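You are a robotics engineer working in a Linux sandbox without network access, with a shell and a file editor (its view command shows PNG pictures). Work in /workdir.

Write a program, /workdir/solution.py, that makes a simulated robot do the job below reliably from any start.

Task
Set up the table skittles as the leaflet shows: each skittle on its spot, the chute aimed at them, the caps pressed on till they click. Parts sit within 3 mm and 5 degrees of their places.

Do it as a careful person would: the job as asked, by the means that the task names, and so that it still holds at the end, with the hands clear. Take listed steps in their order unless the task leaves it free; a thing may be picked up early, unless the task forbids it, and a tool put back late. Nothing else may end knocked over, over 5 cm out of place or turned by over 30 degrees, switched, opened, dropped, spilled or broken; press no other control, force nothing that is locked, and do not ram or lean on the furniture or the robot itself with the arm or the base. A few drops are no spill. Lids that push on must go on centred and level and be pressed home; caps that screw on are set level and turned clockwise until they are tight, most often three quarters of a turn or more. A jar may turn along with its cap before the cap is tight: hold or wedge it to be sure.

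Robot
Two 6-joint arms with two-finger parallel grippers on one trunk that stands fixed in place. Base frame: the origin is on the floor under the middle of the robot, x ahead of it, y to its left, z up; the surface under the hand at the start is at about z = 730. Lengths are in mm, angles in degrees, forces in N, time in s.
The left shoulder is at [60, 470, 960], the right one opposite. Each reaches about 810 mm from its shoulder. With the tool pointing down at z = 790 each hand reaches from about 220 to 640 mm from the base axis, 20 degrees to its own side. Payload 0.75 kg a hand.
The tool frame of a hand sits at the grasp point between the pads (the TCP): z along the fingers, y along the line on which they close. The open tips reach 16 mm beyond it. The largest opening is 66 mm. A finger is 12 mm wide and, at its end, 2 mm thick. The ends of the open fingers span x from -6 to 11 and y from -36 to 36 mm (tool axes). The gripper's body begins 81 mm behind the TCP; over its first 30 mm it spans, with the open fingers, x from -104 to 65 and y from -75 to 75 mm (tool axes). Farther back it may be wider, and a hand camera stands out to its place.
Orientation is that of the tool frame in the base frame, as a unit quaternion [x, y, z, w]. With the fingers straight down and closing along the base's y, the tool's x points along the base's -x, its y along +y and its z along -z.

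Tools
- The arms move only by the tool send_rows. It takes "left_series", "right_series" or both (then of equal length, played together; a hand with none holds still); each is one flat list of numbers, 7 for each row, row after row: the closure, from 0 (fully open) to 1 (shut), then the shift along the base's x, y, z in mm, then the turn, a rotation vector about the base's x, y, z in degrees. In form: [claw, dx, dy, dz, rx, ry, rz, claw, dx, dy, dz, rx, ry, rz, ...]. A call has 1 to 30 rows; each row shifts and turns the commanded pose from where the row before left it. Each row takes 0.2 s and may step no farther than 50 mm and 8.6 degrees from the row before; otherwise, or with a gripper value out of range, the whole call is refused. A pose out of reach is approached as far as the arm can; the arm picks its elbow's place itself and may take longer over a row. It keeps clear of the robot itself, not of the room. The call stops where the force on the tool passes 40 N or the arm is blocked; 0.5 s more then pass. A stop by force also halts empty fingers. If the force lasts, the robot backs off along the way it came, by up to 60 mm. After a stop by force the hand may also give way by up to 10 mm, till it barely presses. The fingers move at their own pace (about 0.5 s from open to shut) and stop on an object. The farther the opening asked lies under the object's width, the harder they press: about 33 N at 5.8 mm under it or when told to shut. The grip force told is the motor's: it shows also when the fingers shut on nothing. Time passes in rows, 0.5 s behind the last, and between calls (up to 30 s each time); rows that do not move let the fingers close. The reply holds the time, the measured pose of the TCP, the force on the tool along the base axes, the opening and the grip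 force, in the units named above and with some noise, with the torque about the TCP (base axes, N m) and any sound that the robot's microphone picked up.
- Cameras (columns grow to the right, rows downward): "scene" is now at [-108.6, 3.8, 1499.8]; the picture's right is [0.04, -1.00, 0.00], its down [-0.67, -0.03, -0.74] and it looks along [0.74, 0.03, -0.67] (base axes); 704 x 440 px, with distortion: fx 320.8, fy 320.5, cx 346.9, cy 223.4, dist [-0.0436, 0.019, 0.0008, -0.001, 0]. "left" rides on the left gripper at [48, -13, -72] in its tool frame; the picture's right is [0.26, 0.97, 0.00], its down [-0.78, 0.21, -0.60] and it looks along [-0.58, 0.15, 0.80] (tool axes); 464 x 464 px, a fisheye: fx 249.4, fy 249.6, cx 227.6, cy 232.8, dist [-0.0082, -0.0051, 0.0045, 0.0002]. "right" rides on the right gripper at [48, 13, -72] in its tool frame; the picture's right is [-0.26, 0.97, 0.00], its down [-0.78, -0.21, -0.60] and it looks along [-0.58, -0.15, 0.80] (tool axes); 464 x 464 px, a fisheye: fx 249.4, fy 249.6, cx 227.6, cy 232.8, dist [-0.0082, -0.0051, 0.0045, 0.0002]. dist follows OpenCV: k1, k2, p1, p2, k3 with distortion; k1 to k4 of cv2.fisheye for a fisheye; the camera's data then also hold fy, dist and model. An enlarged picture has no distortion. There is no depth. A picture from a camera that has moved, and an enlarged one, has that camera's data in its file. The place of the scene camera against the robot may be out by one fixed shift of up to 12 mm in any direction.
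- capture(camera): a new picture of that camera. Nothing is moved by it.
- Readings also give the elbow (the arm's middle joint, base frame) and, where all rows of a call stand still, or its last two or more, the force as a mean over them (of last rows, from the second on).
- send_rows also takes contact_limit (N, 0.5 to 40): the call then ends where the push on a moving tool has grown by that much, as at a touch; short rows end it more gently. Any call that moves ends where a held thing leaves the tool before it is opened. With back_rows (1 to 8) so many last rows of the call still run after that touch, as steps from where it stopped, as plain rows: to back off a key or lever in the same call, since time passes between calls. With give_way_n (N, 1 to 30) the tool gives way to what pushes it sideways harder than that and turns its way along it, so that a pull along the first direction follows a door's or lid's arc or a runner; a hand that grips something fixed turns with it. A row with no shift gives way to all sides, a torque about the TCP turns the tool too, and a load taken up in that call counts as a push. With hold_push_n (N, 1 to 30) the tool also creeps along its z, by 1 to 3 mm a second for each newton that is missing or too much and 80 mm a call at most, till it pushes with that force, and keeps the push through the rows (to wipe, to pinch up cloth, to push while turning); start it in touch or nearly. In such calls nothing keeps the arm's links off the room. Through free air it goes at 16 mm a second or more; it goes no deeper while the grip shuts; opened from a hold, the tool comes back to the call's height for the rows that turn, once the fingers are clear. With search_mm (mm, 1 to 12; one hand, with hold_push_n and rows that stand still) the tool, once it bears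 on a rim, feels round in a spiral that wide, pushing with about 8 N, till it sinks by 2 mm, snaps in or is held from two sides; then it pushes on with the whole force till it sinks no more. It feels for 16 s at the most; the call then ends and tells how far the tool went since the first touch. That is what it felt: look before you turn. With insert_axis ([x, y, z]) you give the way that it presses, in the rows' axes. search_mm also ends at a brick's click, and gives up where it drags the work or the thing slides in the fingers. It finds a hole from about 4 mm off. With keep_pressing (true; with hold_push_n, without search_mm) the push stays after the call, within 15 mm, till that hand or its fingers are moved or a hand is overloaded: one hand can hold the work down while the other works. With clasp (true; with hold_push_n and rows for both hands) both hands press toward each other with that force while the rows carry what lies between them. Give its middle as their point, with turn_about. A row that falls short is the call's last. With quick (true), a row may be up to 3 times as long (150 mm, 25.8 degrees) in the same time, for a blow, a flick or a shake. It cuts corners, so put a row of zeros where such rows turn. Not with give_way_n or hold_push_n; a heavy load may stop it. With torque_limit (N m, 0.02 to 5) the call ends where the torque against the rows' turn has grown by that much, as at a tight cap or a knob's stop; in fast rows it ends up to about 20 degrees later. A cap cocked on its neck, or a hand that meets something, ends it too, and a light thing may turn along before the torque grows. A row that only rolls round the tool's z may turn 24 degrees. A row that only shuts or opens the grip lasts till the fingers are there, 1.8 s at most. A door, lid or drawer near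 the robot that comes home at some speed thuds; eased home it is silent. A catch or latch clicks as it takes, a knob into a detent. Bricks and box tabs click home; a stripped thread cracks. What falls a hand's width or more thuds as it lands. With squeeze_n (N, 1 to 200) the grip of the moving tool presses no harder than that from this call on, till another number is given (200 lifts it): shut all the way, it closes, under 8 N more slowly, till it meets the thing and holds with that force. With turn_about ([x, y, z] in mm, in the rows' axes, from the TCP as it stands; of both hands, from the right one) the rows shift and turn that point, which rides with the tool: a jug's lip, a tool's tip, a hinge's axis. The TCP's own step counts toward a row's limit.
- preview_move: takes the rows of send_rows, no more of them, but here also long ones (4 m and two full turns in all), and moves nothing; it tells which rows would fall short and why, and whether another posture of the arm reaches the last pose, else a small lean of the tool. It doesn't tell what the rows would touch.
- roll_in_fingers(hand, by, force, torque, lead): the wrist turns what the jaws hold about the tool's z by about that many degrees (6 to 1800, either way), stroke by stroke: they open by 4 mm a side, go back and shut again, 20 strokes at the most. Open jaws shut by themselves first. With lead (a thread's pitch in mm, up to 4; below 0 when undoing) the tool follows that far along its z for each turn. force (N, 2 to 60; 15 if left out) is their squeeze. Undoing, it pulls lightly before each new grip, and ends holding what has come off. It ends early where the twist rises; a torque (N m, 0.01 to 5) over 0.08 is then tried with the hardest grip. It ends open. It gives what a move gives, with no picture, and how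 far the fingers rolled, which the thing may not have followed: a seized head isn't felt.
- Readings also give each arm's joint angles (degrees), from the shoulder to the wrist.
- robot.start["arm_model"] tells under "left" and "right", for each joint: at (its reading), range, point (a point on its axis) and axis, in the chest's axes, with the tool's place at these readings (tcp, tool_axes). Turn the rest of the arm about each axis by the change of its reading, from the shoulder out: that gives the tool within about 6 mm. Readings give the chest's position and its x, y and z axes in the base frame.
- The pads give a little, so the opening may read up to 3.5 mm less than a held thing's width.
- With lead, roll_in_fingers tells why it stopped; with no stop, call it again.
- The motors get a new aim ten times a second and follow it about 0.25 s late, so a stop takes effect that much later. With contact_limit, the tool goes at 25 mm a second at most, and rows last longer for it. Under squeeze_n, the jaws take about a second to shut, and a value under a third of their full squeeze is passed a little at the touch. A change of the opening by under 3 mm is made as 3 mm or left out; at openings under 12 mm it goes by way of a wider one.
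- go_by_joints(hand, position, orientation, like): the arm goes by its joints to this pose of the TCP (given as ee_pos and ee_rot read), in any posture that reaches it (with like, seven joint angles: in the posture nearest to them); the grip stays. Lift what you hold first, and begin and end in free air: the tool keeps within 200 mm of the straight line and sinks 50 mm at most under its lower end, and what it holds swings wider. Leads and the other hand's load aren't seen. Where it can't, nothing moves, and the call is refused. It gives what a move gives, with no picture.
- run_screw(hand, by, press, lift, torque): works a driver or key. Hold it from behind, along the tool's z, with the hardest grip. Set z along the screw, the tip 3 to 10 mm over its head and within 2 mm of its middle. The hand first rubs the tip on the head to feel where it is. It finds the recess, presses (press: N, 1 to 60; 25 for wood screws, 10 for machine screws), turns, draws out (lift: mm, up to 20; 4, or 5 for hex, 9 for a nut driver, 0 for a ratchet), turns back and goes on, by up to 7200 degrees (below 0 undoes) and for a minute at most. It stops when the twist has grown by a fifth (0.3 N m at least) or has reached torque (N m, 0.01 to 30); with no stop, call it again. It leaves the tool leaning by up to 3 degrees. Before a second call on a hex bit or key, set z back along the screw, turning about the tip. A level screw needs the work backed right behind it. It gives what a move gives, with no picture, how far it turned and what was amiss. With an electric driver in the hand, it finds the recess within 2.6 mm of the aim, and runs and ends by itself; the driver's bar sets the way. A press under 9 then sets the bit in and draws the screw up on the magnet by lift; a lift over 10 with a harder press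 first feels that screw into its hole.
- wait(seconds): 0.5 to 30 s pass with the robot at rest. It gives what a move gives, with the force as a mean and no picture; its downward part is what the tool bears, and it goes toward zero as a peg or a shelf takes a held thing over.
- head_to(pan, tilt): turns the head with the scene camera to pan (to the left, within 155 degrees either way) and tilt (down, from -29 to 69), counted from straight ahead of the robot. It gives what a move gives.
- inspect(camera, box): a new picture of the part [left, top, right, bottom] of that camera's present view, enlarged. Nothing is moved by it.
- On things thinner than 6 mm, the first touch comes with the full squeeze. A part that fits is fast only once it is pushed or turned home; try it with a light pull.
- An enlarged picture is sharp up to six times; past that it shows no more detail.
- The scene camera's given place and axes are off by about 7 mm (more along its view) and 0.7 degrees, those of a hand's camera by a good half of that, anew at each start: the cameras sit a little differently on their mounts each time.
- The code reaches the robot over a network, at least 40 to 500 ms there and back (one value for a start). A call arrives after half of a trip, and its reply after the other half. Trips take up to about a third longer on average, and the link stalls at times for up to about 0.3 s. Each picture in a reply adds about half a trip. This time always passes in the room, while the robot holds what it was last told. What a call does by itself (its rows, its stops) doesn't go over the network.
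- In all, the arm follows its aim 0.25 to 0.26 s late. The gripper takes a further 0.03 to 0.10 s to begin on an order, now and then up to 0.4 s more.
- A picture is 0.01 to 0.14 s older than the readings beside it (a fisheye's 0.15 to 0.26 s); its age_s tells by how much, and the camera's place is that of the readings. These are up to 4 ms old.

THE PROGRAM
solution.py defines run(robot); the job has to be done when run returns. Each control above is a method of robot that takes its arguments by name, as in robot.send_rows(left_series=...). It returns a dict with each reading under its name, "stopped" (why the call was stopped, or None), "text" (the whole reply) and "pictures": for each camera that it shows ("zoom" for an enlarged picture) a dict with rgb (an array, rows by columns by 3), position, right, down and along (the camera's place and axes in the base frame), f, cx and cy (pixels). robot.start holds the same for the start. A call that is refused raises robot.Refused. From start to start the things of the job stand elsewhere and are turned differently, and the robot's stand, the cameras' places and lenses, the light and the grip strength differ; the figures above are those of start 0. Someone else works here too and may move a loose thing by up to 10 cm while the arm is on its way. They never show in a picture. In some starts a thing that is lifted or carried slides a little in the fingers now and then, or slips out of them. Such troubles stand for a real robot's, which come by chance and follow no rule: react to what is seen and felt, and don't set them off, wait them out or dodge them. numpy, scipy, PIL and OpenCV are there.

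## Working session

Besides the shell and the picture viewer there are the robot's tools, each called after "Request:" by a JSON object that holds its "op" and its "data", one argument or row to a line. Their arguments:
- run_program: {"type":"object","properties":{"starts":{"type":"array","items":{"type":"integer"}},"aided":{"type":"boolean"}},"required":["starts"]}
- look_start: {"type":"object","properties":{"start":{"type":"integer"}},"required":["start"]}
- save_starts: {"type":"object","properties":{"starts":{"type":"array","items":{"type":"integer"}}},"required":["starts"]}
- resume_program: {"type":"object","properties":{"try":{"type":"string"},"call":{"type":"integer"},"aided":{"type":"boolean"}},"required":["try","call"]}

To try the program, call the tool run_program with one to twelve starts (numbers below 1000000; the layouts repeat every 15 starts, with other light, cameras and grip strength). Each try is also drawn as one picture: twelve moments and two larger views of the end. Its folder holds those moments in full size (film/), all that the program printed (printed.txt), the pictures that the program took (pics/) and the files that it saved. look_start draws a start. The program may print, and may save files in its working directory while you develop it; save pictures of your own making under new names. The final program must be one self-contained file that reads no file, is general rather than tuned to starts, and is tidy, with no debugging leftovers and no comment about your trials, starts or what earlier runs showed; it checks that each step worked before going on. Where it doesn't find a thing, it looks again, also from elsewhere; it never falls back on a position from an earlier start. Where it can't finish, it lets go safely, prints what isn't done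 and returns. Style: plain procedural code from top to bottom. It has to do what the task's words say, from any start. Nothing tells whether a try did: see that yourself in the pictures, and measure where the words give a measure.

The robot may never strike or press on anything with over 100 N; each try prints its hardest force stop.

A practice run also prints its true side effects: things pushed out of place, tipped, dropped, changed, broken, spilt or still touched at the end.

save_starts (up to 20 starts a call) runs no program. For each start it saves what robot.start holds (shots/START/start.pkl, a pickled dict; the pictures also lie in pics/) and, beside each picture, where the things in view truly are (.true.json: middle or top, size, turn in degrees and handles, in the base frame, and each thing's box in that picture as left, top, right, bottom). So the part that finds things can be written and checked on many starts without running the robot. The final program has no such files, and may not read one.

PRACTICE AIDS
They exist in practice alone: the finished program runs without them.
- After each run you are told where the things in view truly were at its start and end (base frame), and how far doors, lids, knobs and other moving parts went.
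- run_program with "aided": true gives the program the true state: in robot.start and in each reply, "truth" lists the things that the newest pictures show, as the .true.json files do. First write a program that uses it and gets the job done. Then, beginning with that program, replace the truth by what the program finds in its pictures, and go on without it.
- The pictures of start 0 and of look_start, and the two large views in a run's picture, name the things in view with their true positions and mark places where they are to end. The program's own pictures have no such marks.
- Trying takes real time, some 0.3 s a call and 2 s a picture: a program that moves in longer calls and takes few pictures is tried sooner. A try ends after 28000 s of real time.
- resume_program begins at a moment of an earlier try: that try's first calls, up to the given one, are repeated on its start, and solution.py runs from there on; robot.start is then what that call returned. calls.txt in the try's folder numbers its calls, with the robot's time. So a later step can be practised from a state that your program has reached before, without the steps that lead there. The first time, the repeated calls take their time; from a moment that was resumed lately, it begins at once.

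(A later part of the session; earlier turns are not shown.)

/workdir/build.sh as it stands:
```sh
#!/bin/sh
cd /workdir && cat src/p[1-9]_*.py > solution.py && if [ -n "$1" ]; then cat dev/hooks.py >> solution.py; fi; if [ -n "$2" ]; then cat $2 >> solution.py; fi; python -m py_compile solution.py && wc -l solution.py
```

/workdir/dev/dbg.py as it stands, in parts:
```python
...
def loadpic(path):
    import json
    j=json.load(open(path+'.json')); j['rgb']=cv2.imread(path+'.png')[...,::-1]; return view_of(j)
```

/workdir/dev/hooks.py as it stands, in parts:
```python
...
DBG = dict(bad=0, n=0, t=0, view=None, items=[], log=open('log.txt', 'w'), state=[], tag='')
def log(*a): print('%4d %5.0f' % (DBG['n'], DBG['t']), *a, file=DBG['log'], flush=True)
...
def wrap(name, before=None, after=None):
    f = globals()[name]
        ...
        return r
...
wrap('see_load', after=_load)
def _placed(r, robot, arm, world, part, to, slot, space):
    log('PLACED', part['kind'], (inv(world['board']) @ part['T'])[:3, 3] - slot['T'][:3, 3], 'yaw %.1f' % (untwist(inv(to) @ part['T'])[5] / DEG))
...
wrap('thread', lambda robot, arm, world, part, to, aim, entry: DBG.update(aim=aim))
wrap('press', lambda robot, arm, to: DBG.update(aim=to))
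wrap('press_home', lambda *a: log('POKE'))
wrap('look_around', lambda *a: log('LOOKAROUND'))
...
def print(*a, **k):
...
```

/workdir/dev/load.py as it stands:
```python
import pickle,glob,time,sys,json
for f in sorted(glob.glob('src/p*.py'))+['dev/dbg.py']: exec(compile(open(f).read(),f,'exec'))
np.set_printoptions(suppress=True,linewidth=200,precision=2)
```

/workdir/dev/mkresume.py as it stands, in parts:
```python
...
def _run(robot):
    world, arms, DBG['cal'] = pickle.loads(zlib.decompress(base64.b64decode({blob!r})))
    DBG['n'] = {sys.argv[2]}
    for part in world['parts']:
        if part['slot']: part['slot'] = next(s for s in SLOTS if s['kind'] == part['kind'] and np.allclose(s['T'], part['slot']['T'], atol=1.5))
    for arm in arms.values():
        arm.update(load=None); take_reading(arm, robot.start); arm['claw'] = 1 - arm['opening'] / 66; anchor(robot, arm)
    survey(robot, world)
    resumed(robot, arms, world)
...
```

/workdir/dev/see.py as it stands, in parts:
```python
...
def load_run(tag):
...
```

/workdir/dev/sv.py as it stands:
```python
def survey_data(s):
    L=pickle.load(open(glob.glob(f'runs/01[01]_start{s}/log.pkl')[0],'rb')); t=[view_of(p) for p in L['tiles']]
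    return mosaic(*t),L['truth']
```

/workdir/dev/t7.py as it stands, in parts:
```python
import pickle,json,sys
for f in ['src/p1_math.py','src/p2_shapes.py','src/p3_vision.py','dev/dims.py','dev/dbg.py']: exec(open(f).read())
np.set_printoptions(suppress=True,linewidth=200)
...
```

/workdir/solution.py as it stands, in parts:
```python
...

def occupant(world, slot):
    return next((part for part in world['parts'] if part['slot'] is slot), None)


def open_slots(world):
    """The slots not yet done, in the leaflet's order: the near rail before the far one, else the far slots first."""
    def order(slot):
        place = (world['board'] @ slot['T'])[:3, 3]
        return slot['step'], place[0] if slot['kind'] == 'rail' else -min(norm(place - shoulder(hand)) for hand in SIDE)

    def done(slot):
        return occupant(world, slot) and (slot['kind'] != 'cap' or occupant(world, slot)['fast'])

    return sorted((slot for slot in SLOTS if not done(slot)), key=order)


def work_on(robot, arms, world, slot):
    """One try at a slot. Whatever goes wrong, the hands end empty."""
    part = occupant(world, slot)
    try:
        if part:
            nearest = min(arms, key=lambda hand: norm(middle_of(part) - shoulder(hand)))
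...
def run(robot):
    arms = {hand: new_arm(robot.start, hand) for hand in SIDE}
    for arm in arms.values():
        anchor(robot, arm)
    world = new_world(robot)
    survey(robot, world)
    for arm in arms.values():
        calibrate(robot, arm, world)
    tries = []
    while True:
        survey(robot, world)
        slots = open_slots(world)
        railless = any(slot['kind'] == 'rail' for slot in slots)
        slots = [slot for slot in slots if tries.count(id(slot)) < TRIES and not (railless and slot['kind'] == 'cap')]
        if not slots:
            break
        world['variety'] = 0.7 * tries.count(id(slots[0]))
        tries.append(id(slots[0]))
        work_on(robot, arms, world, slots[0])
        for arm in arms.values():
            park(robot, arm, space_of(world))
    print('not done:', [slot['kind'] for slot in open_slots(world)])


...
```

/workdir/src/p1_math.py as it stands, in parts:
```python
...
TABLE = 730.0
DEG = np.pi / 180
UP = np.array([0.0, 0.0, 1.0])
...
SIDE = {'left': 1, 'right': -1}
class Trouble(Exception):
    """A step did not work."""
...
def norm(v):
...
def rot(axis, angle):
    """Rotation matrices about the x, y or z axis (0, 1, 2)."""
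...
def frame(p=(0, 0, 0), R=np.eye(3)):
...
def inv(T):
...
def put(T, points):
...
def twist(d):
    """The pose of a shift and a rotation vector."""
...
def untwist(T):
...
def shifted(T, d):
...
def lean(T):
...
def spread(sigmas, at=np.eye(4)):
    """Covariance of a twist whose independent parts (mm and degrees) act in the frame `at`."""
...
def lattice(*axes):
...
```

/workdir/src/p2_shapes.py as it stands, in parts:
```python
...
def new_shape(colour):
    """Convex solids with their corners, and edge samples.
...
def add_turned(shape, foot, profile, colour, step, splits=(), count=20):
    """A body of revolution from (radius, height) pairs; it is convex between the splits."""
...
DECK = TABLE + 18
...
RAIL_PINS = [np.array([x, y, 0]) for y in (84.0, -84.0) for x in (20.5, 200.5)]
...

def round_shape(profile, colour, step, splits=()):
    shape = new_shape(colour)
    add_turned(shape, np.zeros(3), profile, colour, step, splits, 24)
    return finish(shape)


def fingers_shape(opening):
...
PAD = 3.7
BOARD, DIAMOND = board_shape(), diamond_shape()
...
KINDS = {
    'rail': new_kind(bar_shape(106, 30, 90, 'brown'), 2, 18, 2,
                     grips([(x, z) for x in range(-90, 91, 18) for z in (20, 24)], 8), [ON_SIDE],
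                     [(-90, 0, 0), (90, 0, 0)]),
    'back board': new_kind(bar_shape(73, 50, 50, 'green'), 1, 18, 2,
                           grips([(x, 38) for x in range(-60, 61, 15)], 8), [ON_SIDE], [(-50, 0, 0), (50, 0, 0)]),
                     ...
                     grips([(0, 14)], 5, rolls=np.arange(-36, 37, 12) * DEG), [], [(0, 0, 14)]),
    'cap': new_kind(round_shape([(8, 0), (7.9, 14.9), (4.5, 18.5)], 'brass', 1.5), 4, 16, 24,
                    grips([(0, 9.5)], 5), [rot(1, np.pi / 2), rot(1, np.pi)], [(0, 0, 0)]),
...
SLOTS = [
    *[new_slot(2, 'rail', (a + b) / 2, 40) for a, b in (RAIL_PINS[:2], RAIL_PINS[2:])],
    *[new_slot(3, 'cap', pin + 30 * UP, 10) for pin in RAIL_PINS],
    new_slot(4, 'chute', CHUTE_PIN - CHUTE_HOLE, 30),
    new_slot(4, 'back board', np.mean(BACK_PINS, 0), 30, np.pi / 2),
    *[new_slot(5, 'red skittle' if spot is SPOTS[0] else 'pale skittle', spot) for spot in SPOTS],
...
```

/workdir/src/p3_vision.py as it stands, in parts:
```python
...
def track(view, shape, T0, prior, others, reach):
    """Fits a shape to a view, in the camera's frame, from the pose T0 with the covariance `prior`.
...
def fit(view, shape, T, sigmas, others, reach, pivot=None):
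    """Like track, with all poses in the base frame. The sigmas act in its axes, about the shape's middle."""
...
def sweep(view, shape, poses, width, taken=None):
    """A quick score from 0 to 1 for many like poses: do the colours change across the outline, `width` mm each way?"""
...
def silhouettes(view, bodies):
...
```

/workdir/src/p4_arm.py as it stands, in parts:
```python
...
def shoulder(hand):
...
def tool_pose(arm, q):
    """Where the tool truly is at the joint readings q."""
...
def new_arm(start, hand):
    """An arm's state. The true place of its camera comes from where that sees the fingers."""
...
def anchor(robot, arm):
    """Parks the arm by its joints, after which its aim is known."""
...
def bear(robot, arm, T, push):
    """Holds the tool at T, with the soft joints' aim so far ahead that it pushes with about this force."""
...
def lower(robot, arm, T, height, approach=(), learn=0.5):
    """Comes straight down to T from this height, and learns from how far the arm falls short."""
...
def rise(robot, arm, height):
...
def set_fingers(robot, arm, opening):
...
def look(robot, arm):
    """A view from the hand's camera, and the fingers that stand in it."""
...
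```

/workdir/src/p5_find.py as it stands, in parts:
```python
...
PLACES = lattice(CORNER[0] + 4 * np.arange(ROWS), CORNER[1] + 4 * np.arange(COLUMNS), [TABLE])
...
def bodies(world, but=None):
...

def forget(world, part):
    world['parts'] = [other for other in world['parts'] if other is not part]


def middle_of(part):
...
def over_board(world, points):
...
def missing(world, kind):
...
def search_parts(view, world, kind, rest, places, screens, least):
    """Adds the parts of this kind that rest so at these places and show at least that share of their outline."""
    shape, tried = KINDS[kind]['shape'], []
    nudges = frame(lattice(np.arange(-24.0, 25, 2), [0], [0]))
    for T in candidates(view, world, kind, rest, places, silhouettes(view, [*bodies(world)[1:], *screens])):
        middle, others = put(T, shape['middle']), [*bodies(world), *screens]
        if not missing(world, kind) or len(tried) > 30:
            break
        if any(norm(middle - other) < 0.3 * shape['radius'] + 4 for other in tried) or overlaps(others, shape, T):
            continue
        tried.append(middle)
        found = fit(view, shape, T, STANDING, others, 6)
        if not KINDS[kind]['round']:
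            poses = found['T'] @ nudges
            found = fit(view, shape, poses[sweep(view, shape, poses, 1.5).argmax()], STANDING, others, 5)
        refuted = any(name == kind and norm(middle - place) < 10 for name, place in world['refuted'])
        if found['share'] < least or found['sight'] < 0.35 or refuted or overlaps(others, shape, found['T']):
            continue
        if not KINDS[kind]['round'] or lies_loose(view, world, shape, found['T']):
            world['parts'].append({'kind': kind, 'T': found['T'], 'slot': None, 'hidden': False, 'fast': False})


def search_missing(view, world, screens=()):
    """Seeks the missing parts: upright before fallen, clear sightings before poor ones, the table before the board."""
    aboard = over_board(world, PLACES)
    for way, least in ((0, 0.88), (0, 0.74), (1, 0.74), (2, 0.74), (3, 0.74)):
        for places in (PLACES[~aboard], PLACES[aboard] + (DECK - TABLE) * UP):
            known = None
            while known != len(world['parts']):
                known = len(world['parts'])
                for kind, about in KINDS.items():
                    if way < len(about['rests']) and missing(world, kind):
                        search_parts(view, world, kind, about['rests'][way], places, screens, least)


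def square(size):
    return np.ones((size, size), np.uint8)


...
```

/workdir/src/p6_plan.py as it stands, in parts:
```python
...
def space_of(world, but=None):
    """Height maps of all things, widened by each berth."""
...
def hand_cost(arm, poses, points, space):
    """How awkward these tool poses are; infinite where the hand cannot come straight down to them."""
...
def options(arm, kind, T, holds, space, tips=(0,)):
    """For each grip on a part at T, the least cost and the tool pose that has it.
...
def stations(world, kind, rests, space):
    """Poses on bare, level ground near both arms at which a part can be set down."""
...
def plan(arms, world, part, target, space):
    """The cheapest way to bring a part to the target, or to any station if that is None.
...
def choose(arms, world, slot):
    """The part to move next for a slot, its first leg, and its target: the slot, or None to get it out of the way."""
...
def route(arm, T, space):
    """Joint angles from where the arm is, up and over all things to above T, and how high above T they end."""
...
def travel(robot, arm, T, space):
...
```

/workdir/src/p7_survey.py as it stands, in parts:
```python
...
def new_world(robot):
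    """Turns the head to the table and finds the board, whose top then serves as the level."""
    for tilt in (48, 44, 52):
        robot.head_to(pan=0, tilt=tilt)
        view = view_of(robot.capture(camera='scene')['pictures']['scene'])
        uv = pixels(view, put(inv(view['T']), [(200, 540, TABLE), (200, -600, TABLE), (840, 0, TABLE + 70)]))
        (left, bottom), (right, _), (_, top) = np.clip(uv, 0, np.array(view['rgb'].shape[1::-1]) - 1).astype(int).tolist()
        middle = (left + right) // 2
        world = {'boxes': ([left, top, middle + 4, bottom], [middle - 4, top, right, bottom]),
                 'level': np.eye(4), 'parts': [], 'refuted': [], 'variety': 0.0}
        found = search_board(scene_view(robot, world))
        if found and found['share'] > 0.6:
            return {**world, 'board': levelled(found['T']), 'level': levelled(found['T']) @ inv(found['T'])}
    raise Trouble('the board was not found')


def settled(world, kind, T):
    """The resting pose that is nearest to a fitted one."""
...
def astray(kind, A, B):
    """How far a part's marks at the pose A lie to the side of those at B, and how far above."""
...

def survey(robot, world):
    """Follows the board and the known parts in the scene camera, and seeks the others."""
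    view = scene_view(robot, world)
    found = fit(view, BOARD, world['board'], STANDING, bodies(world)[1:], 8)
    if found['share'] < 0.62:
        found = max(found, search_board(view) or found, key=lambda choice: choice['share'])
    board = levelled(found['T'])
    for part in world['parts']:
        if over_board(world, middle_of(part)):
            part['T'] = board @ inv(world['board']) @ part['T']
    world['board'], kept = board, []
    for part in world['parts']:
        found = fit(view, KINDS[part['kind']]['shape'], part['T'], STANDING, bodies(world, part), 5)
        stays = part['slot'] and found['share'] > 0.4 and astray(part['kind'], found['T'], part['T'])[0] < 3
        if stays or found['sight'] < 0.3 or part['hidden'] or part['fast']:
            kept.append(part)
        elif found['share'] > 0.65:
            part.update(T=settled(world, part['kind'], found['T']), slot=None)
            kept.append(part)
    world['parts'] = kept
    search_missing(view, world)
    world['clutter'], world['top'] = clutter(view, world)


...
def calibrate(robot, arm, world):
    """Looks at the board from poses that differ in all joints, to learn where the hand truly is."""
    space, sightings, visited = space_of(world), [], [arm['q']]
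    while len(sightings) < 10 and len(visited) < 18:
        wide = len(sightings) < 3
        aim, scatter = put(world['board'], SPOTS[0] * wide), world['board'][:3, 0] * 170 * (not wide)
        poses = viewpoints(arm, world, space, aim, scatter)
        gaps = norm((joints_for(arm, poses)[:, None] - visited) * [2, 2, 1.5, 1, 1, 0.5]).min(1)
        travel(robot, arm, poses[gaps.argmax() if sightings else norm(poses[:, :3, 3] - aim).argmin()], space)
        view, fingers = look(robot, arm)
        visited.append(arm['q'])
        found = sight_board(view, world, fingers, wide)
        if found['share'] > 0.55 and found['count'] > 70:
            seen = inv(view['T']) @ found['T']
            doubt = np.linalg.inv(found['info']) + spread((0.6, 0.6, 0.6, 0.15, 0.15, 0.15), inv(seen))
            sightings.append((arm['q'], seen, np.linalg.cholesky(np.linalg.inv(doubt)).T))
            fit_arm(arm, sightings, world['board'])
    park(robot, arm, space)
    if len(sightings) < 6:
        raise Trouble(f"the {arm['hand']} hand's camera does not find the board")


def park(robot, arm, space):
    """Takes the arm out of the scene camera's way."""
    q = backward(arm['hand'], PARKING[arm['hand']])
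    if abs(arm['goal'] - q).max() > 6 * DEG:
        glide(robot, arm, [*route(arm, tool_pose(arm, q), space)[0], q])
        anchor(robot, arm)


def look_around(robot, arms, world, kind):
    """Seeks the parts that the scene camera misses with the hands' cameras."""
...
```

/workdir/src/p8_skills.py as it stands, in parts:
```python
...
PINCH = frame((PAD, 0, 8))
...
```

View /workdir/v/a.jpg

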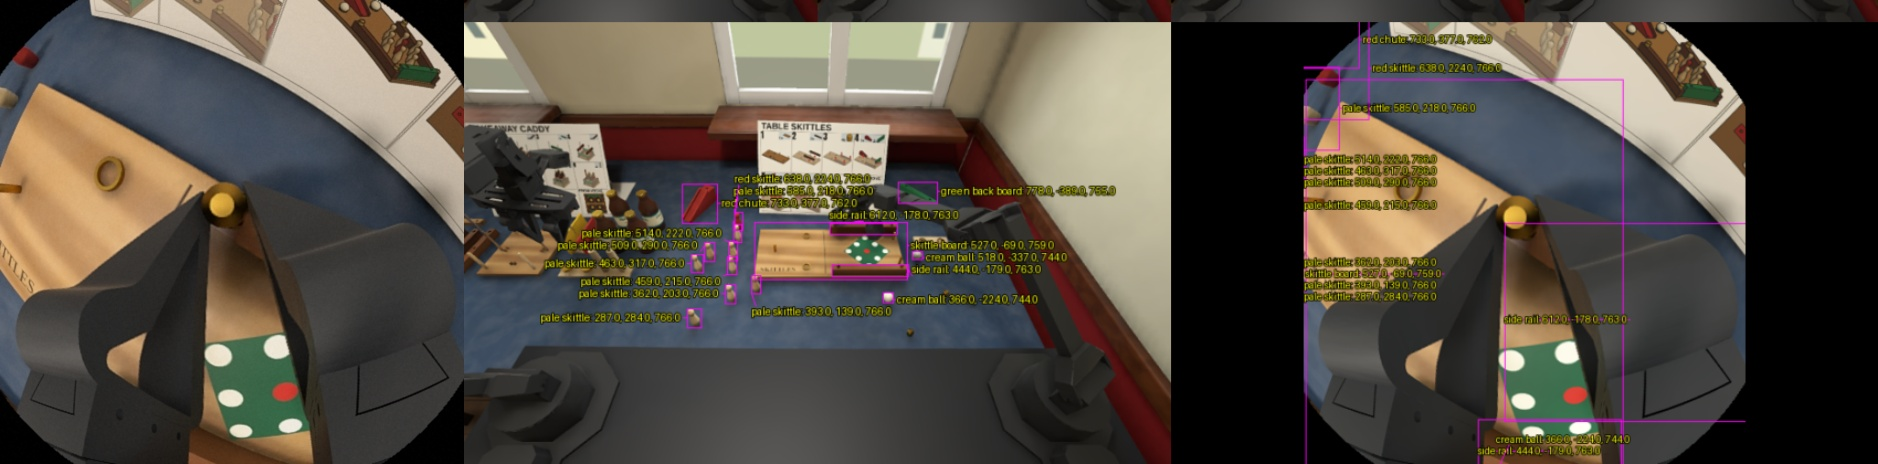

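```bash
cd /workdir && export OMP_NUM_THREADS=1 OPENBLAS_NUM_THREADS=1 && python - <<'E'
import re
p='src/p2_shapes.py'; s=open(p).read()
s=s.replace("""    'ink':""","""    'sheen': (-0.15, 0.9, -9, -0.08, -99, 999),
    'ink':""",1)
s=s.replace("""def round_shape(profile, colour, step, splits=()):
    shape = new_shape(colour)
    add_turned(shape, np.zeros(3), profile, colour, step, splits, 24)""","""def round_shape(profile, colour, step, splits=(), rim=None):
    shape = new_shape(colour)
    add_turned(shape, np.zeros(3), profile, rim or colour, step, splits, 24)""")
s=s.replace("'brass', 1.5), 4, 16, 24,","'brass', 1.5, rim='sheen'), 4, 16, 24,")
open(p,'w').write(s)
E
cat > dev/t21.py <<'E'
# refit logged looks with the present models
import sys; argv=sys.argv; sys.argv=argv[:1]; __name__='x'; exec(open('dev/see.py').read())
d,looks,worlds,cal=load_run(argv[1]); kind=argv[2]; shape=KINDS[kind]['shape']
for n,(p,T,items) in looks.items():
    its=[it for it in items[1:] if it[0]==kind]
    if not its: continue
    v=loadpic(p); fg=(fingers_shape(items[0][1]),items[0][2]); T0=its[0][1]
    held=items[0][1]<KINDS[kind]['width']+3
    pr=spread(np.array([1,.5,1,1.2,1.2,.8]),inv(T0)@fg[1]@PINCH) if held else spread((5,5,.7,.3,.3,3))
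    f=track(v,shape,T0,pr,[fg],5); ch=untwist(inv(T0)@f['T'])
    print(n,'held' if held else 'free','%.2f %.2f'%(f['share'],f['sight']),ch[:3].round(1),(ch[3:]/DEG).round(1),'%.1f'%(ch@np.linalg.solve(pr,ch)))
E
python dev/t21.py 016 cap; cat dev/t14.py
```

```text
161 free 1.00 1.00 [ 0.1 -0.8  0. ] [-0.  0. -0.] 0.0
163 free 1.00 1.00 [ 0.1 -0.5  0. ] [-0.  0. -0.] 0.0
168 held 0.98 0.93 [ 1.  -0.2  0.4] [-0.2  0.1  0.1] 1.4
171 held 0.80 0.93 [ 1.  -0.1  0.5] [-0.1  0.2  0. ] 1.4
173 held 0.99 0.89 [ 0.1 -0.3 -0.2] [-0.2 -0.2  0.1] 0.4
192 free 0.97 1.00 [ 0.6 -0.2 -0.1] [-0. -0.  0.] 0.0
200 free 0.97 1.00 [0.4 0.5 0.1] [-0. -0. -0.] 0.0
202 free 0.99 1.00 [ 0.2 -0.2 -0. ] [-0. -0.  0.] 0.0
252 free 0.91 1.00 [0.2 0.5 0.1] [-0. -0. -0.] 0.0
254 free 0.98 1.00 [-0.1 -0.1  0.1] [-0. -0.  0.] 0.0
290 free 0.99 1.00 [ 0.3 -0.5 -0. ] [-0.  0.  0.] 0.0
292 free 0.96 1.00 [-0.1 -0.2 -0. ] [-0.  0. -0.] 0.0
297 held 0.92 0.74 [ 0.1 -0.2  0.3] [ 0.2 -0.  -0. ] 0.3
300 held 0.88 0.83 [ 0.8 -0.5 -0.1] [-0.6 -0.3  0.1] 1.1
302 held 0.86 0.83 [ 0.8 -0.5 -0.1] [-0.5 -0.4  0.1] 0.9
319 free 0.69 1.00 [-4.5 -1.4 -0. ] [-0.  0. -0.] 0.9
327 free 0.50 1.00 [ 0.2  2.5 -0. ] [ 0.  0. -0.] 0.3
334 free 0.99 1.00 [ 0.4 -1.  -0. ] [-0.  0.  0.] 0.0
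336 free 0.96 1.00 [ 0.3  0.1 -0. ] [-0.  0. -0.] 0.0
340 held 0.92 0.77 [-0.3 -0.2  0.3] [ 0.1  0.1 -0. ] 0.4
343 held 0.69 0.86 [ 0.4 -0.3 -0.2] [-0.3 -0.4  0.1] 0.4
345 held 0.66 0.86 [ 0.4 -0.3 -0.2] [-0.3 -0.4  0.1] 0.4
360 free 0.98 1.00 [ 0.7 -0.5  0.1] [-0. -0.  0.] 0.0
367 free 1.00 1.00 [ 0.1 -0.5  0. ] [-0. -0.  0.] 0.0
369 free 1.00 1.00 [-0.  -0.1  0.1] [-0.  0.  0.] 0.0
374 held 0.85 0.80 [ 0.5 -0.2  0.5] [ 0.1 -0.1  0. ] 0.6
377 held 0.96 0.95 [0.1 0.  0. ] [-0.1 -0.3  0. ] 0.1
379 held 0.99 0.93 [0.1 0.  0.1] [-0.1 -0.2  0. ] 0.1
409 held 0.99 0.93 [-0.5  0.1  0.6] [-0.   0.1 -0. ] 0.7
418 free 0.77 1.00 [1.4 0.9 0.2] [-0.  0.  0.] 0.2
420 free 0.70 1.00 [-0.   1.8  0. ] [-0.  0. -0.] 0.1
428 free 0.40 1.00 [ 2.8  1.1 -0. ] [ 0.  0. -0.] 0.4
436 free 0.50 1.00 [ 0.6  1.4 -0. ] [ 0. -0.  0.] 0.1
exec(open('dev/load.py').read()); exec(open('dev/sv.py').read())
NAMES={'side rail':'rail','green back board':'back board','red chute':'chute','cream ball':'ball'}
for s in map(int,sys.argv[1:]):
    v,truth=survey_data(s); t0=time.time()
    f=search_board(v)
    B=frame([*f['T'][:2,3],DECK],rot(2,heading(f['T']))); v['T']=B@inv(f['T'])@v['T']
    world=dict(board=B,parts=[],refuted=[])
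    search_missing(v,world); dt=time.time()-t0
    A=[];Bp=[];miss=[]
    for t in truth[1:]:
        k=NAMES.get(t['name'],t['name']); c=[put(p['T'],KINDS[k]['shape']['middle']) for p in world['parts'] if p['kind']==k]
        c=min(c,key=lambda c:norm(c-t['centre']),default=np.zeros(3))
        if norm(c-t['centre'])<35: A.append(c[:2]);Bp.append(t['centre'][:2])
        else: miss.append(k)
    A=np.array(A);Bp=np.array(Bp); M=np.linalg.lstsq(np.c_[A,np.ones(len(A))],Bp,rcond=None)[0]; res=norm(np.c_[A,np.ones(len(A))]@M-Bp)
    sh=[fit(v,KINDS[p['kind']]['shape'],p['T'],STANDING,bodies(world,p),3)['share'] for p in world['parts']]
    print(s,'t %.0f board %.2f'%(dt,f['share']),'miss',miss,[k for k in KINDS if missing(world,k)],'shift',(A-Bp).mean(0),'raw dev %.1f affine res %.1f'%(norm(A-Bp-(A-Bp).mean(0)).max(),res.max()),'minshare %.2f'%min(sh),[p['T'][:2,3].round().astype(int).tolist() for p in world['parts'] if p['kind']=='cap'],flush=True)
    world['clutter'],world['top']=clutter(v,world)
    pickle.dump((v,world),open(f'dev/w{s}.pkl','wb'))
```

```bash
cd /workdir && cp -r src dev/src_016 && cat > src/p8_skills.py <<'E'


# ---------------------------------------------------------------- picking and placing

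PINCH = frame((PAD, 0, 8))
SPIRAL = [0.9 * s * np.array([np.cos(4 * s), np.sin(4 * s), 0]) for s in np.sqrt(np.maximum(np.arange(15) - 1, 0))]
BEARING = 5.0  # the upward force, in N, that tells of a touch


def clearance(kind, T, tool):
    """How far the tool must rise for its finger tips to be above a part at T."""
    about = KINDS[kind]
    return put(T, np.vstack(about['shape']['corners']))[:, 2].max() - put(tool, about['hand'])[:, 2].min() + 3


def see_load(view, fingers, arm):
    """Measures how the held part sits in the fingers: as it was gripped, unless the picture tells of a slide."""
    load, tool = arm['load'], fingers[1]
    shape, to_camera = KINDS[load['kind']]['shape'], inv(view['T']) @ tool

    def follow(held, doubt):
        prior = spread(doubt * np.array([1, 0.5, 1, 1.2, 1.2, 0.8]), inv(held) @ PINCH)
        found = track(view, shape, to_camera @ held, prior, [(fingers[0], to_camera)], 5)
        change = untwist(inv(to_camera @ held) @ found['T'])
        return {**found, 'T': inv(to_camera) @ found['T'], 'surprise': change @ np.linalg.solve(prior, change)}

    found = follow(load['gripped'], load['doubt'])
    slid = load['doubt'] > 1 or found['surprise'] > 12
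    if found['surprise'] > 12:
        found = follow(found['T'], 3)
    if found['share'] < (0.5 if load['kind'] == 'cap' else 0.85):
        slides = lattice(np.arange(-15, 16, 1.5), [0], np.arange(-6, 16, 1.5))
        guesses, hidden = [], silhouettes(view, [fingers])
        for angle in np.arange(-39, 40, 3) * DEG:
            poses = PINCH @ frame(slides, rot(1, angle)) @ inv(PINCH) @ load['gripped']
            scores = sweep(view, shape, tool @ poses, 1, hidden)
            guesses.append((scores.max(), poses[scores.argmax()]))
        other = follow(max(guesses, key=lambda guess: guess[0])[1], 3)
        if other['share'] > found['share'] + 0.12:
            found, slid = other, True
    if arm['opening'] < 6 or found['share'] < 0.4:
        raise Trouble(f"the {load['kind']} is not in the fingers as it should be")
    load.update(held=found['T'], doubt=1, gripped=found['T'] if slid else load['gripped'])


def load_pose(arm):
    return tool_pose(arm, arm['q']) @ arm['load']['held']


def holding(arm, to, height):
    """The tool pose at which the held part is this high above the pose `to`."""
    return shifted(to, height * UP) @ inv(arm['load']['held'])


def load_astray(arm, to):
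    return astray(arm['load']['kind'], load_pose(arm), to)


def below_load(arm, to):
    """The pose `to`, shifted sideways to lie right under the held part."""
    return shifted(to, (load_pose(arm) - to)[:3, 3] * [1, 1, 0])


def still_fits(arm, to, space):
    """Whether the hand can bring its load to the pose `to`, however that has slid in the fingers."""
    slide = untwist(inv(PINCH) @ arm['load']['held'] @ arm['load']['hold'] @ PINCH)
    if norm(slide[:3]) < 4 and norm(slide[3:]) < 5 * DEG:
        return True
    return np.isfinite(hand_cost(arm, holding(arm, to, 2)[None], KINDS[arm['load']['kind']]['hand'], space)[0])


def home_in(robot, arm, world, part, start, space):
    """Brings the open fingers to just over a part, steering by the hand's camera.

    Gives the part's pose as this hand sees it, and how high above the tool pose for it the hand is.
    """
    kind, about = part['kind'], KINDS[part['kind']]
    T, grip = part['T'], inv(part['T']) @ start
    clear = clearance(kind, T, start) + 3
    arm['claw'] = 1 - about['opening'] / 66
    travel(robot, arm, shifted(start, (clear + 22) * UP), space)
    for reach in (11, 5):
        view, fingers = look(robot, arm)
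        found = fit(view, about['shape'], T, (5, 5, 0.7, 0.3, 0.3, 3), [*bodies(world, part), fingers], reach)
        if found['share'] < (0.8 if kind == 'cap' else 0.65):
            forget(world, part)
            world['refuted'].append((kind, middle_of(part)))
            search_close(view, world, fingers, middle_of(part))
            raise Trouble(f'the {kind} is not where it was seen')
        T = found['T']
        if reach == 11:
            lower(robot, arm, shifted(T @ grip, clear * UP), 22)
    for _ in range(4):
        if norm((tool_pose(arm, arm['q']) - T @ grip)[:2, 3]) < 3:
            break
        lower(robot, arm, shifted(T @ grip, clear * UP), 10)
    return T, clear


def pick(robot, world, part, leg, space):
    """Grips a part and lifts it."""
    arm, kind, about = leg['arm'], part['kind'], KINDS[part['kind']]
    T, clear = home_in(robot, arm, world, part, leg['start'], space)
    tool = T @ inv(part['T']) @ leg['start']
    for attempt in range(5):
        lower(robot, arm, tool, 10 if attempt else clear, learn=0.4)
        if norm((tool_pose(arm, arm['q']) - tool)[:3, 3] * [1, 1, 0.8]) < 1.8 + 0.3 * attempt:
            break
    part['hidden'] = False
    set_fingers(robot, arm, 0)
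    if not about['width'] - 9 < arm['opening'] < about['width'] + 6:
        raise Trouble(f'the grip missed the {kind}')
    miss = untwist(inv(tool_pose(arm, arm['q']) @ PINCH) @ tool @ PINCH) * [1, 0, 1, 0, 1, 0]
    held = PINCH @ twist(miss) @ inv(PINCH) @ inv(leg['hold'])
    arm['load'] = {'kind': kind, 'hold': leg['hold'], 'held': held, 'gripped': held, 'doubt': 3 if abs(tool[2, 1]) > 0.2 else 1}
    rise(robot, arm, 20)
    see_load(*look(robot, arm), arm)


def sink(robot, arm, to, height, drop, learn=0.0):
    """Lowers the held part by `drop` to this height above `to`, or till it bears on something.

    Gives how far to the side of `to` it ends, and how far above.
    """
    lower(robot, arm, holding(arm, to, height), drop, learn=learn)
    for extra in (2, 4, 6):
        if load_astray(arm, to)[1] < height + 1.5 or arm['force'][2] > BEARING:
            break
        lower(robot, arm, holding(arm, to, height - extra), 0, learn=0)
    return load_astray(arm, to)


def touch_down(robot, arm, to, drop, tolerance):
    """Lowers the held part till it stands at `to`; lifts it again where it came down too far to the side."""
    for attempt in range(8):
        side, above = sink(robot, arm, to, -0.7, 13 if attempt else drop, 0.4)
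        if side < tolerance + 0.12 * attempt and above < 3 + 0.5 * attempt:
            return
    raise Trouble(f"the {arm['load']['kind']} does not come down")


def see_place(robot, arm, world, part, to):
    """Looks at the held part and at the board; gives the pose `to` on the board as this hand must aim at it."""
    view, fingers = look(robot, arm)
    see_load(view, fingers, arm)
    others = [*bodies(world, part)[1:], fingers, (KINDS[part['kind']]['shape'], load_pose(arm))]
    found = fit(view, BOARD, world['board'], (4, 4, 1.5, 0.5, 0.5, 1), others, 8, to[:3, 3])
    if found['share'] < 0.45 and found['sight'] > 0.03:
        raise Trouble('the board is not where it was seen')
    return found['T'] @ inv(world['board']) @ to


def thread(robot, arm, world, part, to, aim, entry):
    """Lowers the held part on its pins. Where it stands on their tips, it tries beside that, in a spiral."""
    for offset in SPIRAL:
        lower(robot, arm, holding(arm, shifted(aim, offset), entry + 6), 10, learn=0.4)
        sink(robot, arm, shifted(aim, offset), entry - 5.5, 11.5)
        aim = see_place(robot, arm, world, part, to)
        if load_astray(arm, aim)[1] < entry - 3:
            break
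    else:
        raise Trouble(f"the {part['kind']} does not find its pins")
    above, stalls = load_astray(arm, aim)[1], 0
    while above > 2.2 + stalls and stalls < 4:
        height = max(above - 16, -0.7)
        if stalls:
            lower(robot, arm, holding(arm, aim, above + 2), 0, learn=0)
        sink(robot, arm, aim if stalls else below_load(arm, aim), height, above - height)
        aim = see_place(robot, arm, world, part, to)
        stalls += load_astray(arm, aim)[1] > above - 2.5
        above = load_astray(arm, aim)[1]
    return aim


def press_home(robot, arm, T):
    """Presses a cap at T with the tips of the shut fingers, harder step by step, till it snaps."""
    R = tool_pose(arm, arm['goal'])[:3, :3]
    tip = (PAD + np.clip(-20 * R[2, 0], -4, 4), 0, 16)
    tool = frame(put(T, KINDS['cap']['shape']['high'] * UP), R) @ inv(frame(tip))
    set_fingers(robot, arm, 0)
    arm['load'] = {'kind': 'cap', 'held': inv(tool) @ T}
    try:
        lower(robot, arm, holding(arm, T, 9), 10)
        touch_down(robot, arm, T, 10, 1.6)
        T, idle, push = below_load(arm, T), arm['force'], np.zeros(3)
        for force in np.arange(6, 50, 3.5):
            if arm['snapped'] or arm['force'][2] > 34:
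                break
            push = np.r_[push[:2] + 0.3 * (arm['force'] - idle)[:2], -force]
            bear(robot, arm, holding(arm, T, load_astray(arm, T)[1] - 1.5), push)
        bear(robot, arm, holding(arm, T, load_astray(arm, T)[1]), np.zeros(3))
    finally:
        arm['load'] = None
    rise(robot, arm, 25)
    if not arm['snapped']:
        raise Trouble('the cap does not click')


def press_again(robot, arms, world, part):
    """Returns to a cap that sits on its pin but has not clicked."""
    space, holds = space_of(world, part), KINDS['cap']['grips']
    arm = arms[min(arms, key=lambda hand: norm(middle_of(part) - shoulder(hand)))]
    costs, poses = options(arm, 'cap', part['T'], holds, space)
    start = poses[(costs + 3 * poses[:, 2, 2] + world['variety'] * np.random.random(len(holds))).argmin()]
    press_home(robot, arm, home_in(robot, arm, world, part, start, space)[0])


def release(robot, arm, to):
    kind = arm['load']['kind']
    set_fingers(robot, arm, KINDS[kind]['opening'])
    arm['load'] = None
    rise(robot, arm, clearance(kind, to, tool_pose(arm, arm['goal'])) + 10)


def set_down(robot, arm, part, to, space):
    """Sets the held part down on bare ground, which rights it if it has swung too far in the fingers."""
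    travel(robot, arm, holding(arm, to, 25), space)
    see_load(*look(robot, arm), arm)
    if not still_fits(arm, to, space):
        arm['load']['held'] = inv(arm['load']['hold'])
    try:
        touch_down(robot, arm, to, 25, 5)
    finally:
        part['T'] = below_load(arm, to)
        release(robot, arm, to)


def put_in(robot, arm, world, part, to, slot, space):
    """Sets the held part in its slot, lets go and checks how it sits."""
    kind, entry = part['kind'], slot['entry']
    for height in (entry + 30, entry + 10):
        if not still_fits(arm, to, space):
            raise Trouble(f'the {kind} has slid in the fingers')
        if height > entry + 10:
            travel(robot, arm, holding(arm, to, height), space)
        else:
            lower(robot, arm, holding(arm, aim, height), 20)
        aim = see_place(robot, arm, world, part, to)
    if entry:
        aim = thread(robot, arm, world, part, to, aim, entry)
    else:
        touch_down(robot, arm, aim, 10, 1.1)
    part['T'] = to
    release(robot, arm, aim)
    view, fingers = look(robot, arm)
    shape, shift = KINDS[kind]['shape'], aim @ inv(to)
    others = [(other, shift @ T) for other, T in bodies(world, part)] + [fingers]
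    board = fit(view, BOARD, others[0][1], (3, 3, 1.5, 0.5, 0.5, 1), [*others[1:], (shape, aim)], 5, aim[:3, 3])['T']
    found = fit(view, shape, board @ inv(world['board']) @ to, (3, 3, 0.2, 0.2, 0.2, 2), [(BOARD, board), *others[1:]], 5)
    part['T'] = world['board'] @ inv(board) @ found['T']
    if found['share'] < (0.75 if kind == 'cap' else 0.5) or astray(kind, part['T'], to)[0] > (2.6 if entry else 2.0):
        raise Trouble(f'the {kind} does not sit in its place')
    part['slot'] = slot
    if kind == 'cap' and not arm['snapped']:
        press_home(robot, arm, found['T'])


def move(robot, arms, world, part, leg, target, slot):
    """Brings a part to its slot, in several legs if need be, or out of the way if there is no target."""
    space = space_of(world, part)
    for _ in range(4):
        arm = leg['arm']
        pick(robot, world, part, leg, space)
        if leg['arrives']:
            return put_in(robot, arm, world, part, leg['to'], slot, space)
        set_down(robot, arm, part, leg['to'], space)
        leg = None if target is None else plan(arms, world, part, target, space)[1]
        if not leg:
            return
        if leg['arm'] is not arm:
            park(robot, arm, world)


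def put_aside(robot, arm, world, part):
    """Sets a part that the hand still holds down on bare ground."""
    kind, space, load = part['kind'], space_of(world, part), arm['load']
    rise(robot, arm, 50)
    see_load(*look(robot, arm), arm)
    spare = stations(world, kind, KINDS[kind]['rests'], space)
    for hold in (inv(load['held']), load['hold']):
        ends = [options(arm, kind, T, hold[None], space) for T in spare]
        prices = [cost[0] + 3 * (lean(T) > 0.1) for (cost, _), T in zip(ends, spare)]
        if np.isfinite(prices).any():
            load['held'] = inv(hold)
            return set_down(robot, arm, part, ends[np.argmin(prices)][1][0] @ inv(hold), space)
    raise Trouble(f'there is no room for the {kind}')


def let_go(robot, arm):
    arm['load'] = None
    if arm['claw'] == 1 and arm['opening'] > 6:
        set_fingers(robot, arm, min(arm['opening'] + 16, 66))
E
cat > src/p9_main.py <<'E'


# ---------------------------------------------------------------- the job

TRIES = 3


def attempt(step, robot, *arguments):
    """Runs a step, and tells whether it worked."""
    try:
        step(robot, *arguments)
    except (Trouble, robot.Refused) as trouble:
        print(trouble)
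        return False
    return True


def open_slots(world):
    """The slots not yet done, in the leaflet's order: the near rail before the far one, else the far slots first."""
    def order(slot):
        place = (world['board'] @ slot['T'])[:3, 3]
        return slot['step'], place[0] if slot['kind'] == 'rail' else -min(norm(place - shoulder(hand)) for hand in SIDE)

    def done(slot):
        return occupant(world, slot) and (slot['kind'] != 'cap' or occupant(world, slot)['fast'])

    return sorted((slot for slot in SLOTS if not done(slot)), key=order)


def fill(robot, arms, world, slot):
    """One try at a slot."""
    if occupant(world, slot):
        return press_again(robot, arms, world, occupant(world, slot))
    if not any(part['kind'] == slot['kind'] and not part['slot'] for part in world['parts']):
        look_around(robot, arms, world, slot['kind'])
    world['taken'], leg, target = choose(arms, world, slot)
    if not leg:
        world['refuted'].clear()
        raise Trouble(f"no {slot['kind']} is within reach")
    move(robot, arms, world, world['taken'], leg, target, slot)


def clear_hands(robot, arms, world):
    """Whatever has gone wrong, the hands end empty and out of the way."""
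    for arm in arms.values():
        if arm['load'] and not arm['snapped']:
            attempt(put_aside, robot, arm, world, world['taken'])
        attempt(let_go, robot, arm)
        if not attempt(park, robot, arm, world) and not attempt(park, robot, arm, world):
            attempt(anchor, robot, arm)


def work(robot, arms, world):
    """Fills the slots one after the other, with a new survey before each try."""
    tries = []
    while True:
        slots = open_slots(world)
        railless = any(slot['kind'] == 'rail' for slot in slots)
        slots = [slot for slot in slots if tries.count(id(slot)) < TRIES and not (railless and slot['kind'] == 'cap')]
        if not slots:
            break
        slot = slots[0]
        world.update(variety=0.7 * tries.count(id(slot)), taken=occupant(world, slot))
        tries.append(id(slot))
        for arm in arms.values():
            arm['snapped'] = False
        attempt(fill, robot, arms, world, slot)
        clear_hands(robot, arms, world)
        if slot['kind'] == 'cap' and world['taken'] and any(arm['snapped'] for arm in arms.values()):
            world['taken'].update(T=world['board'] @ slot['T'], slot=slot, fast=True)
        survey(robot, world)
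    undone = [slot['kind'] for slot in open_slots(world)]
    print('not done: ' + ', '.join(undone) if undone else 'the skittles are set up')


def run(robot):
    arms = {hand: new_arm(robot.start, hand) for hand in SIDE}
    try:
        for arm in arms.values():
            anchor(robot, arm)
        world = new_world(robot)
    except (Trouble, robot.Refused) as trouble:
        return print(f'nothing is set up: {trouble}')
    survey(robot, world)
    for arm in arms.values():
        for _ in range(3):
            board = world['board']
            calibrated = attempt(calibrate, robot, arm, world)
            clear_hands(robot, arms, world)
            survey(robot, world)
            if calibrated and norm(put(board, RAIL_PINS) - put(world['board'], RAIL_PINS)).max() < 2.5:
                break
        else:
            return print(f"nothing is set up: the {arm['hand']} hand's true place is not known")
    work(robot, arms, world)
E
python - <<'E'
p='src/p7_survey.py'; s=open(p).read()
s=s.replace("""    park(robot, arm, space)
    if len(sightings) < 6:""","""    if len(sightings) < 6:""")
s=s.replace("def park(robot, arm, space):","def park(robot, arm, world):")
s=s.replace("route(arm, tool_pose(arm, q), space)[0], q]","route(arm, tool_pose(arm, q), space_of(world))[0], q]")
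s=s.replace("""                view, fingers = look(robot, arm)
                known = len(world['parts'])
                search_missing(view, world, [fingers])
                for part in world['parts'][known:]:
                    part['hidden'] = True
        park(robot, arm, space_of(world))""","""                view, fingers = look(robot, arm)
                search_close(view, world, fingers, aim)
        park(robot, arm, world)""")
s=s.replace("""    world['parts'] = kept
    search_missing(view, world)
""","""    world['parts'] = kept
    search_pins(view, world)
    search_missing(view, world, PLACES, ((0, 0.88), (0, 0.74), (1, 0.74), (2, 0.74), (3, 0.74)))
""")
s=s.replace("""        elif found['share'] > 0.65:
            part.update(T=settled(world, part['kind'], found['T']), slot=None)""","""        elif found['share'] > 0.65 and not any(astray(part['kind'], found['T'], T)[0] < 3 and abs(T - found['T'])[2, 3] < 3
                                               for _, T in pinned_poses(world, part['kind'])):
            part.update(T=settled(world, part['kind'], found['T']), slot=None)""")
s=s.replace("""def survey(robot, world):""","""def occupant(world, slot):
    return next((part for part in world['parts'] if part['slot'] is slot), None)


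def pinned_poses(world, kind):
    \"\"\"The slots on pins for this kind, each with the poses that a part can have there.\"\"\"
    turns = KINDS[kind]['turns'][:1 if KINDS[kind]['round'] else 2]
    return [(slot, world['board'] @ slot['T'] @ turn) for slot in SLOTS if slot['kind'] == kind and slot['entry'] for turn in turns]


def search_pins(view, world):
    \"\"\"Adds the missing parts that sit on their pins.\"\"\"
    for kind, about in KINDS.items():
        for slot, T in pinned_poses(world, kind):
            if slot['tried'] and missing(world, kind) and not occupant(world, slot):
                found = fit(view, about['shape'], T, (1, 1, 0.5, 0.3, 0.3, 1), bodies(world), 3)
                if found['share'] > 0.8 and astray(kind, found['T'], T)[0] < 2.6:
                    world['parts'].append(new_part(kind, found['T'], slot))


def survey(robot, world):""")
s=s.replace("if slot['tried'] and missing(world, kind)","if id(slot) in world['tries'] and missing(world, kind)")
s=s.replace("'refuted': [], 'variety': 0.0}","'refuted': [], 'tries': [], 'variety': 0.0}")
open(p,'w').write(s)

p='src/p9_main.py'; s=open(p).read()
s=s.replace("    tries = []\n","    tries = world['tries']\n")
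open(p,'w').write(s)

p='src/p5_find.py'; s=open(p).read()
s=s.replace("""            world['parts'].append({'kind': kind, 'T': found['T'], 'slot': None, 'hidden': False, 'fast': False})""","""            world['parts'].append(new_part(kind, found['T']))""")
s=s.replace("""def forget(world, part):""","""def new_part(kind, T, slot=None):
    \"\"\"A known part. It is `hidden` if only a hand's camera has seen it, and `fast` once it has clicked home.\"\"\"
    return {'kind': kind, 'T': T, 'slot': slot, 'hidden': False, 'fast': False}


def forget(world, part):""")
a=s.index("def search_missing"); b=s.index("def square")
s=s[:a]+'''def search_missing(view, world, region, passes, screens=()):
    """Seeks the missing parts, on the table before on the board. A pass is a way to rest and the least share."""
    aboard = over_board(world, region)
    for way, least in passes:
        for places in (region[~aboard], region[aboard] + (DECK - TABLE) * UP):
            known = None
            while known != len(world['parts']) and len(places):
                known = len(world['parts'])
                for kind, about in KINDS.items():
                    if way < len(about['rests']) and missing(world, kind):
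                        search_parts(view, world, kind, about['rests'][way], places, screens, least)


def search_close(view, world, fingers, middle):
    """Seeks the missing parts around a point with a hand's camera, whose word then counts over the scene camera's."""
    known, refuted = len(world['parts']), world['refuted']
    world['refuted'] = []
    passes = [(way, least) for least in (0.9, 0.8) for way in range(4)]
    search_missing(view, world, PLACES[norm((PLACES - middle)[:, :2]) < 170], passes, [fingers])
    world['refuted'] = refuted
    for part in world['parts'][known:]:
        part['hidden'] = True


'''+s[b:]
open(p,'w').write(s)

p='dev/hooks.py'; s=open(p).read()
s=s.replace("wrap('press', lambda robot, arm, to: DBG.update(aim=to))\n","")
s=s.replace("wrap('press_home', lambda *a: log('POKE'))","wrap('press_home', lambda robot, arm, T: (DBG.update(aim=T), log('POKE')))\nwrap('sink', after=lambda r, *a: log('   sink', np.array(r)))")
s=s.replace("def _placed(r, robot","def _placed(r, robot")
open(p,'w').write(s)
p='dev/t14.py'; s=open(p).read()
s=s.replace("search_missing(v,world)","search_missing(v,world,PLACES,((0, 0.88), (0, 0.74), (1, 0.74), (2, 0.74), (3, 0.74)))")
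open(p,'w').write(s)
p='dev/mkresume.py'; s=open(p).read()
s=s.replace("    for part in world['parts']:","    world['tries'] = []; world.pop('taken', None)\n    for part in world['parts']:")
open(p,'w').write(s)
E
export OMP_NUM_THREADS=1 OPENBLAS_NUM_THREADS=1; ./build.sh dev; (python dev/t14.py 0 1 2 3 4 5 6 7 & python dev/t14.py 8 9 10 11 12 13 14; wait) | cut -c1-200
```

```text
1736 solution.py
8 t 16 board 0.86 miss [] [] shift [-6.92  0.61] raw dev 2.3 affine res 0.8 minshare 0.92 [[346, -355], [428, -369], [477, -535], [286, -282]]
0 t 16 board 0.88 miss [] [] shift [ 7.33 16.33] raw dev 2.2 affine res 1.1 minshare 0.92 [[387, -376], [502, -388], [269, -251], [369, -438]]
1 t 15 board 0.89 miss [] [] shift [-1.52 -6.71] raw dev 1.4 affine res 0.8 minshare 0.90 [[373, -408], [422, -370], [491, -522], [381, -294]]
9 t 16 board 0.89 miss [] [] shift [-7.92 12.77] raw dev 2.2 affine res 0.7 minshare 0.96 [[342, -504], [378, -404], [517, -375], [483, -346]]
10 t 15 board 0.88 miss [] [] shift [5.01 1.66] raw dev 6.1 affine res 1.0 minshare 0.86 [[374, -515], [432, -385], [528, -371], [305, -370]]
2 t 16 board 0.85 miss [] [] shift [-15.25   0.35] raw dev 3.7 affine res 1.2 minshare 0.96 [[322, -362], [518, -450], [298, -524], [378, -406]]
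11 t 16 board 0.83 miss [] [] shift [-4.84  5.3 ] raw dev 3.3 affine res 1.3 minshare 0.97 [[345, -424], [361, -363], [515, -461], [462, -346]]
3 t 16 board 0.85 miss [] [] shift [-5.33 -3.  ] raw dev 5.9 affine res 1.5 minshare 0.78 [[256, -395], [484, -423], [543, -541], [627, -352]]
12 t 14 board 0.88 miss [] [] shift [-11.07 -10.24] raw dev 8.6 affine res 0.9 minshare 0.94 [[254, -255], [382, -360], [510, -423], [229, -295]]
4 t 16 board 0.80 miss [] [] shift [11.33  3.45] raw dev 2.2 affine res 0.6 minshare 0.96 [[425, -427], [487, -372], [456, -336], [531, -328]]
13 t 16 board 0.89 miss [] [] shift [-5.23  3.22] raw dev 2.7 affine res 0.9 minshare 0.82 [[488, -527], [544, -495], [383, -393], [624, -331]]
5 t 15 board 0.88 miss [] [] shift [-4.94 -2.04] raw dev 2.5 affine res 1.5 minshare 0.82 [[474, -350], [300, -351], [388, -398], [659, -388]]
14 t 15 board 0.84 miss [] [] shift [-8.   -0.67] raw dev 2.3 affine res 1.0 minshare 0.95 [[296, -363], [354, -379], [367, -497], [408, -478]]
6 t 15 board 0.90 miss [] [] shift [-0.14  6.86] raw dev 5.0 affine res 1.3 minshare 0.92 [[373, -355], [518, -467], [517, -359], [522, -409]]
7 t 15 board 0.86 miss [] [] shift [  8.02 -18.98] raw dev 8.2 affine res 0.8 minshare 0.73 [[344, -228], [530, -379], [456, -381], [408, -307]]
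```

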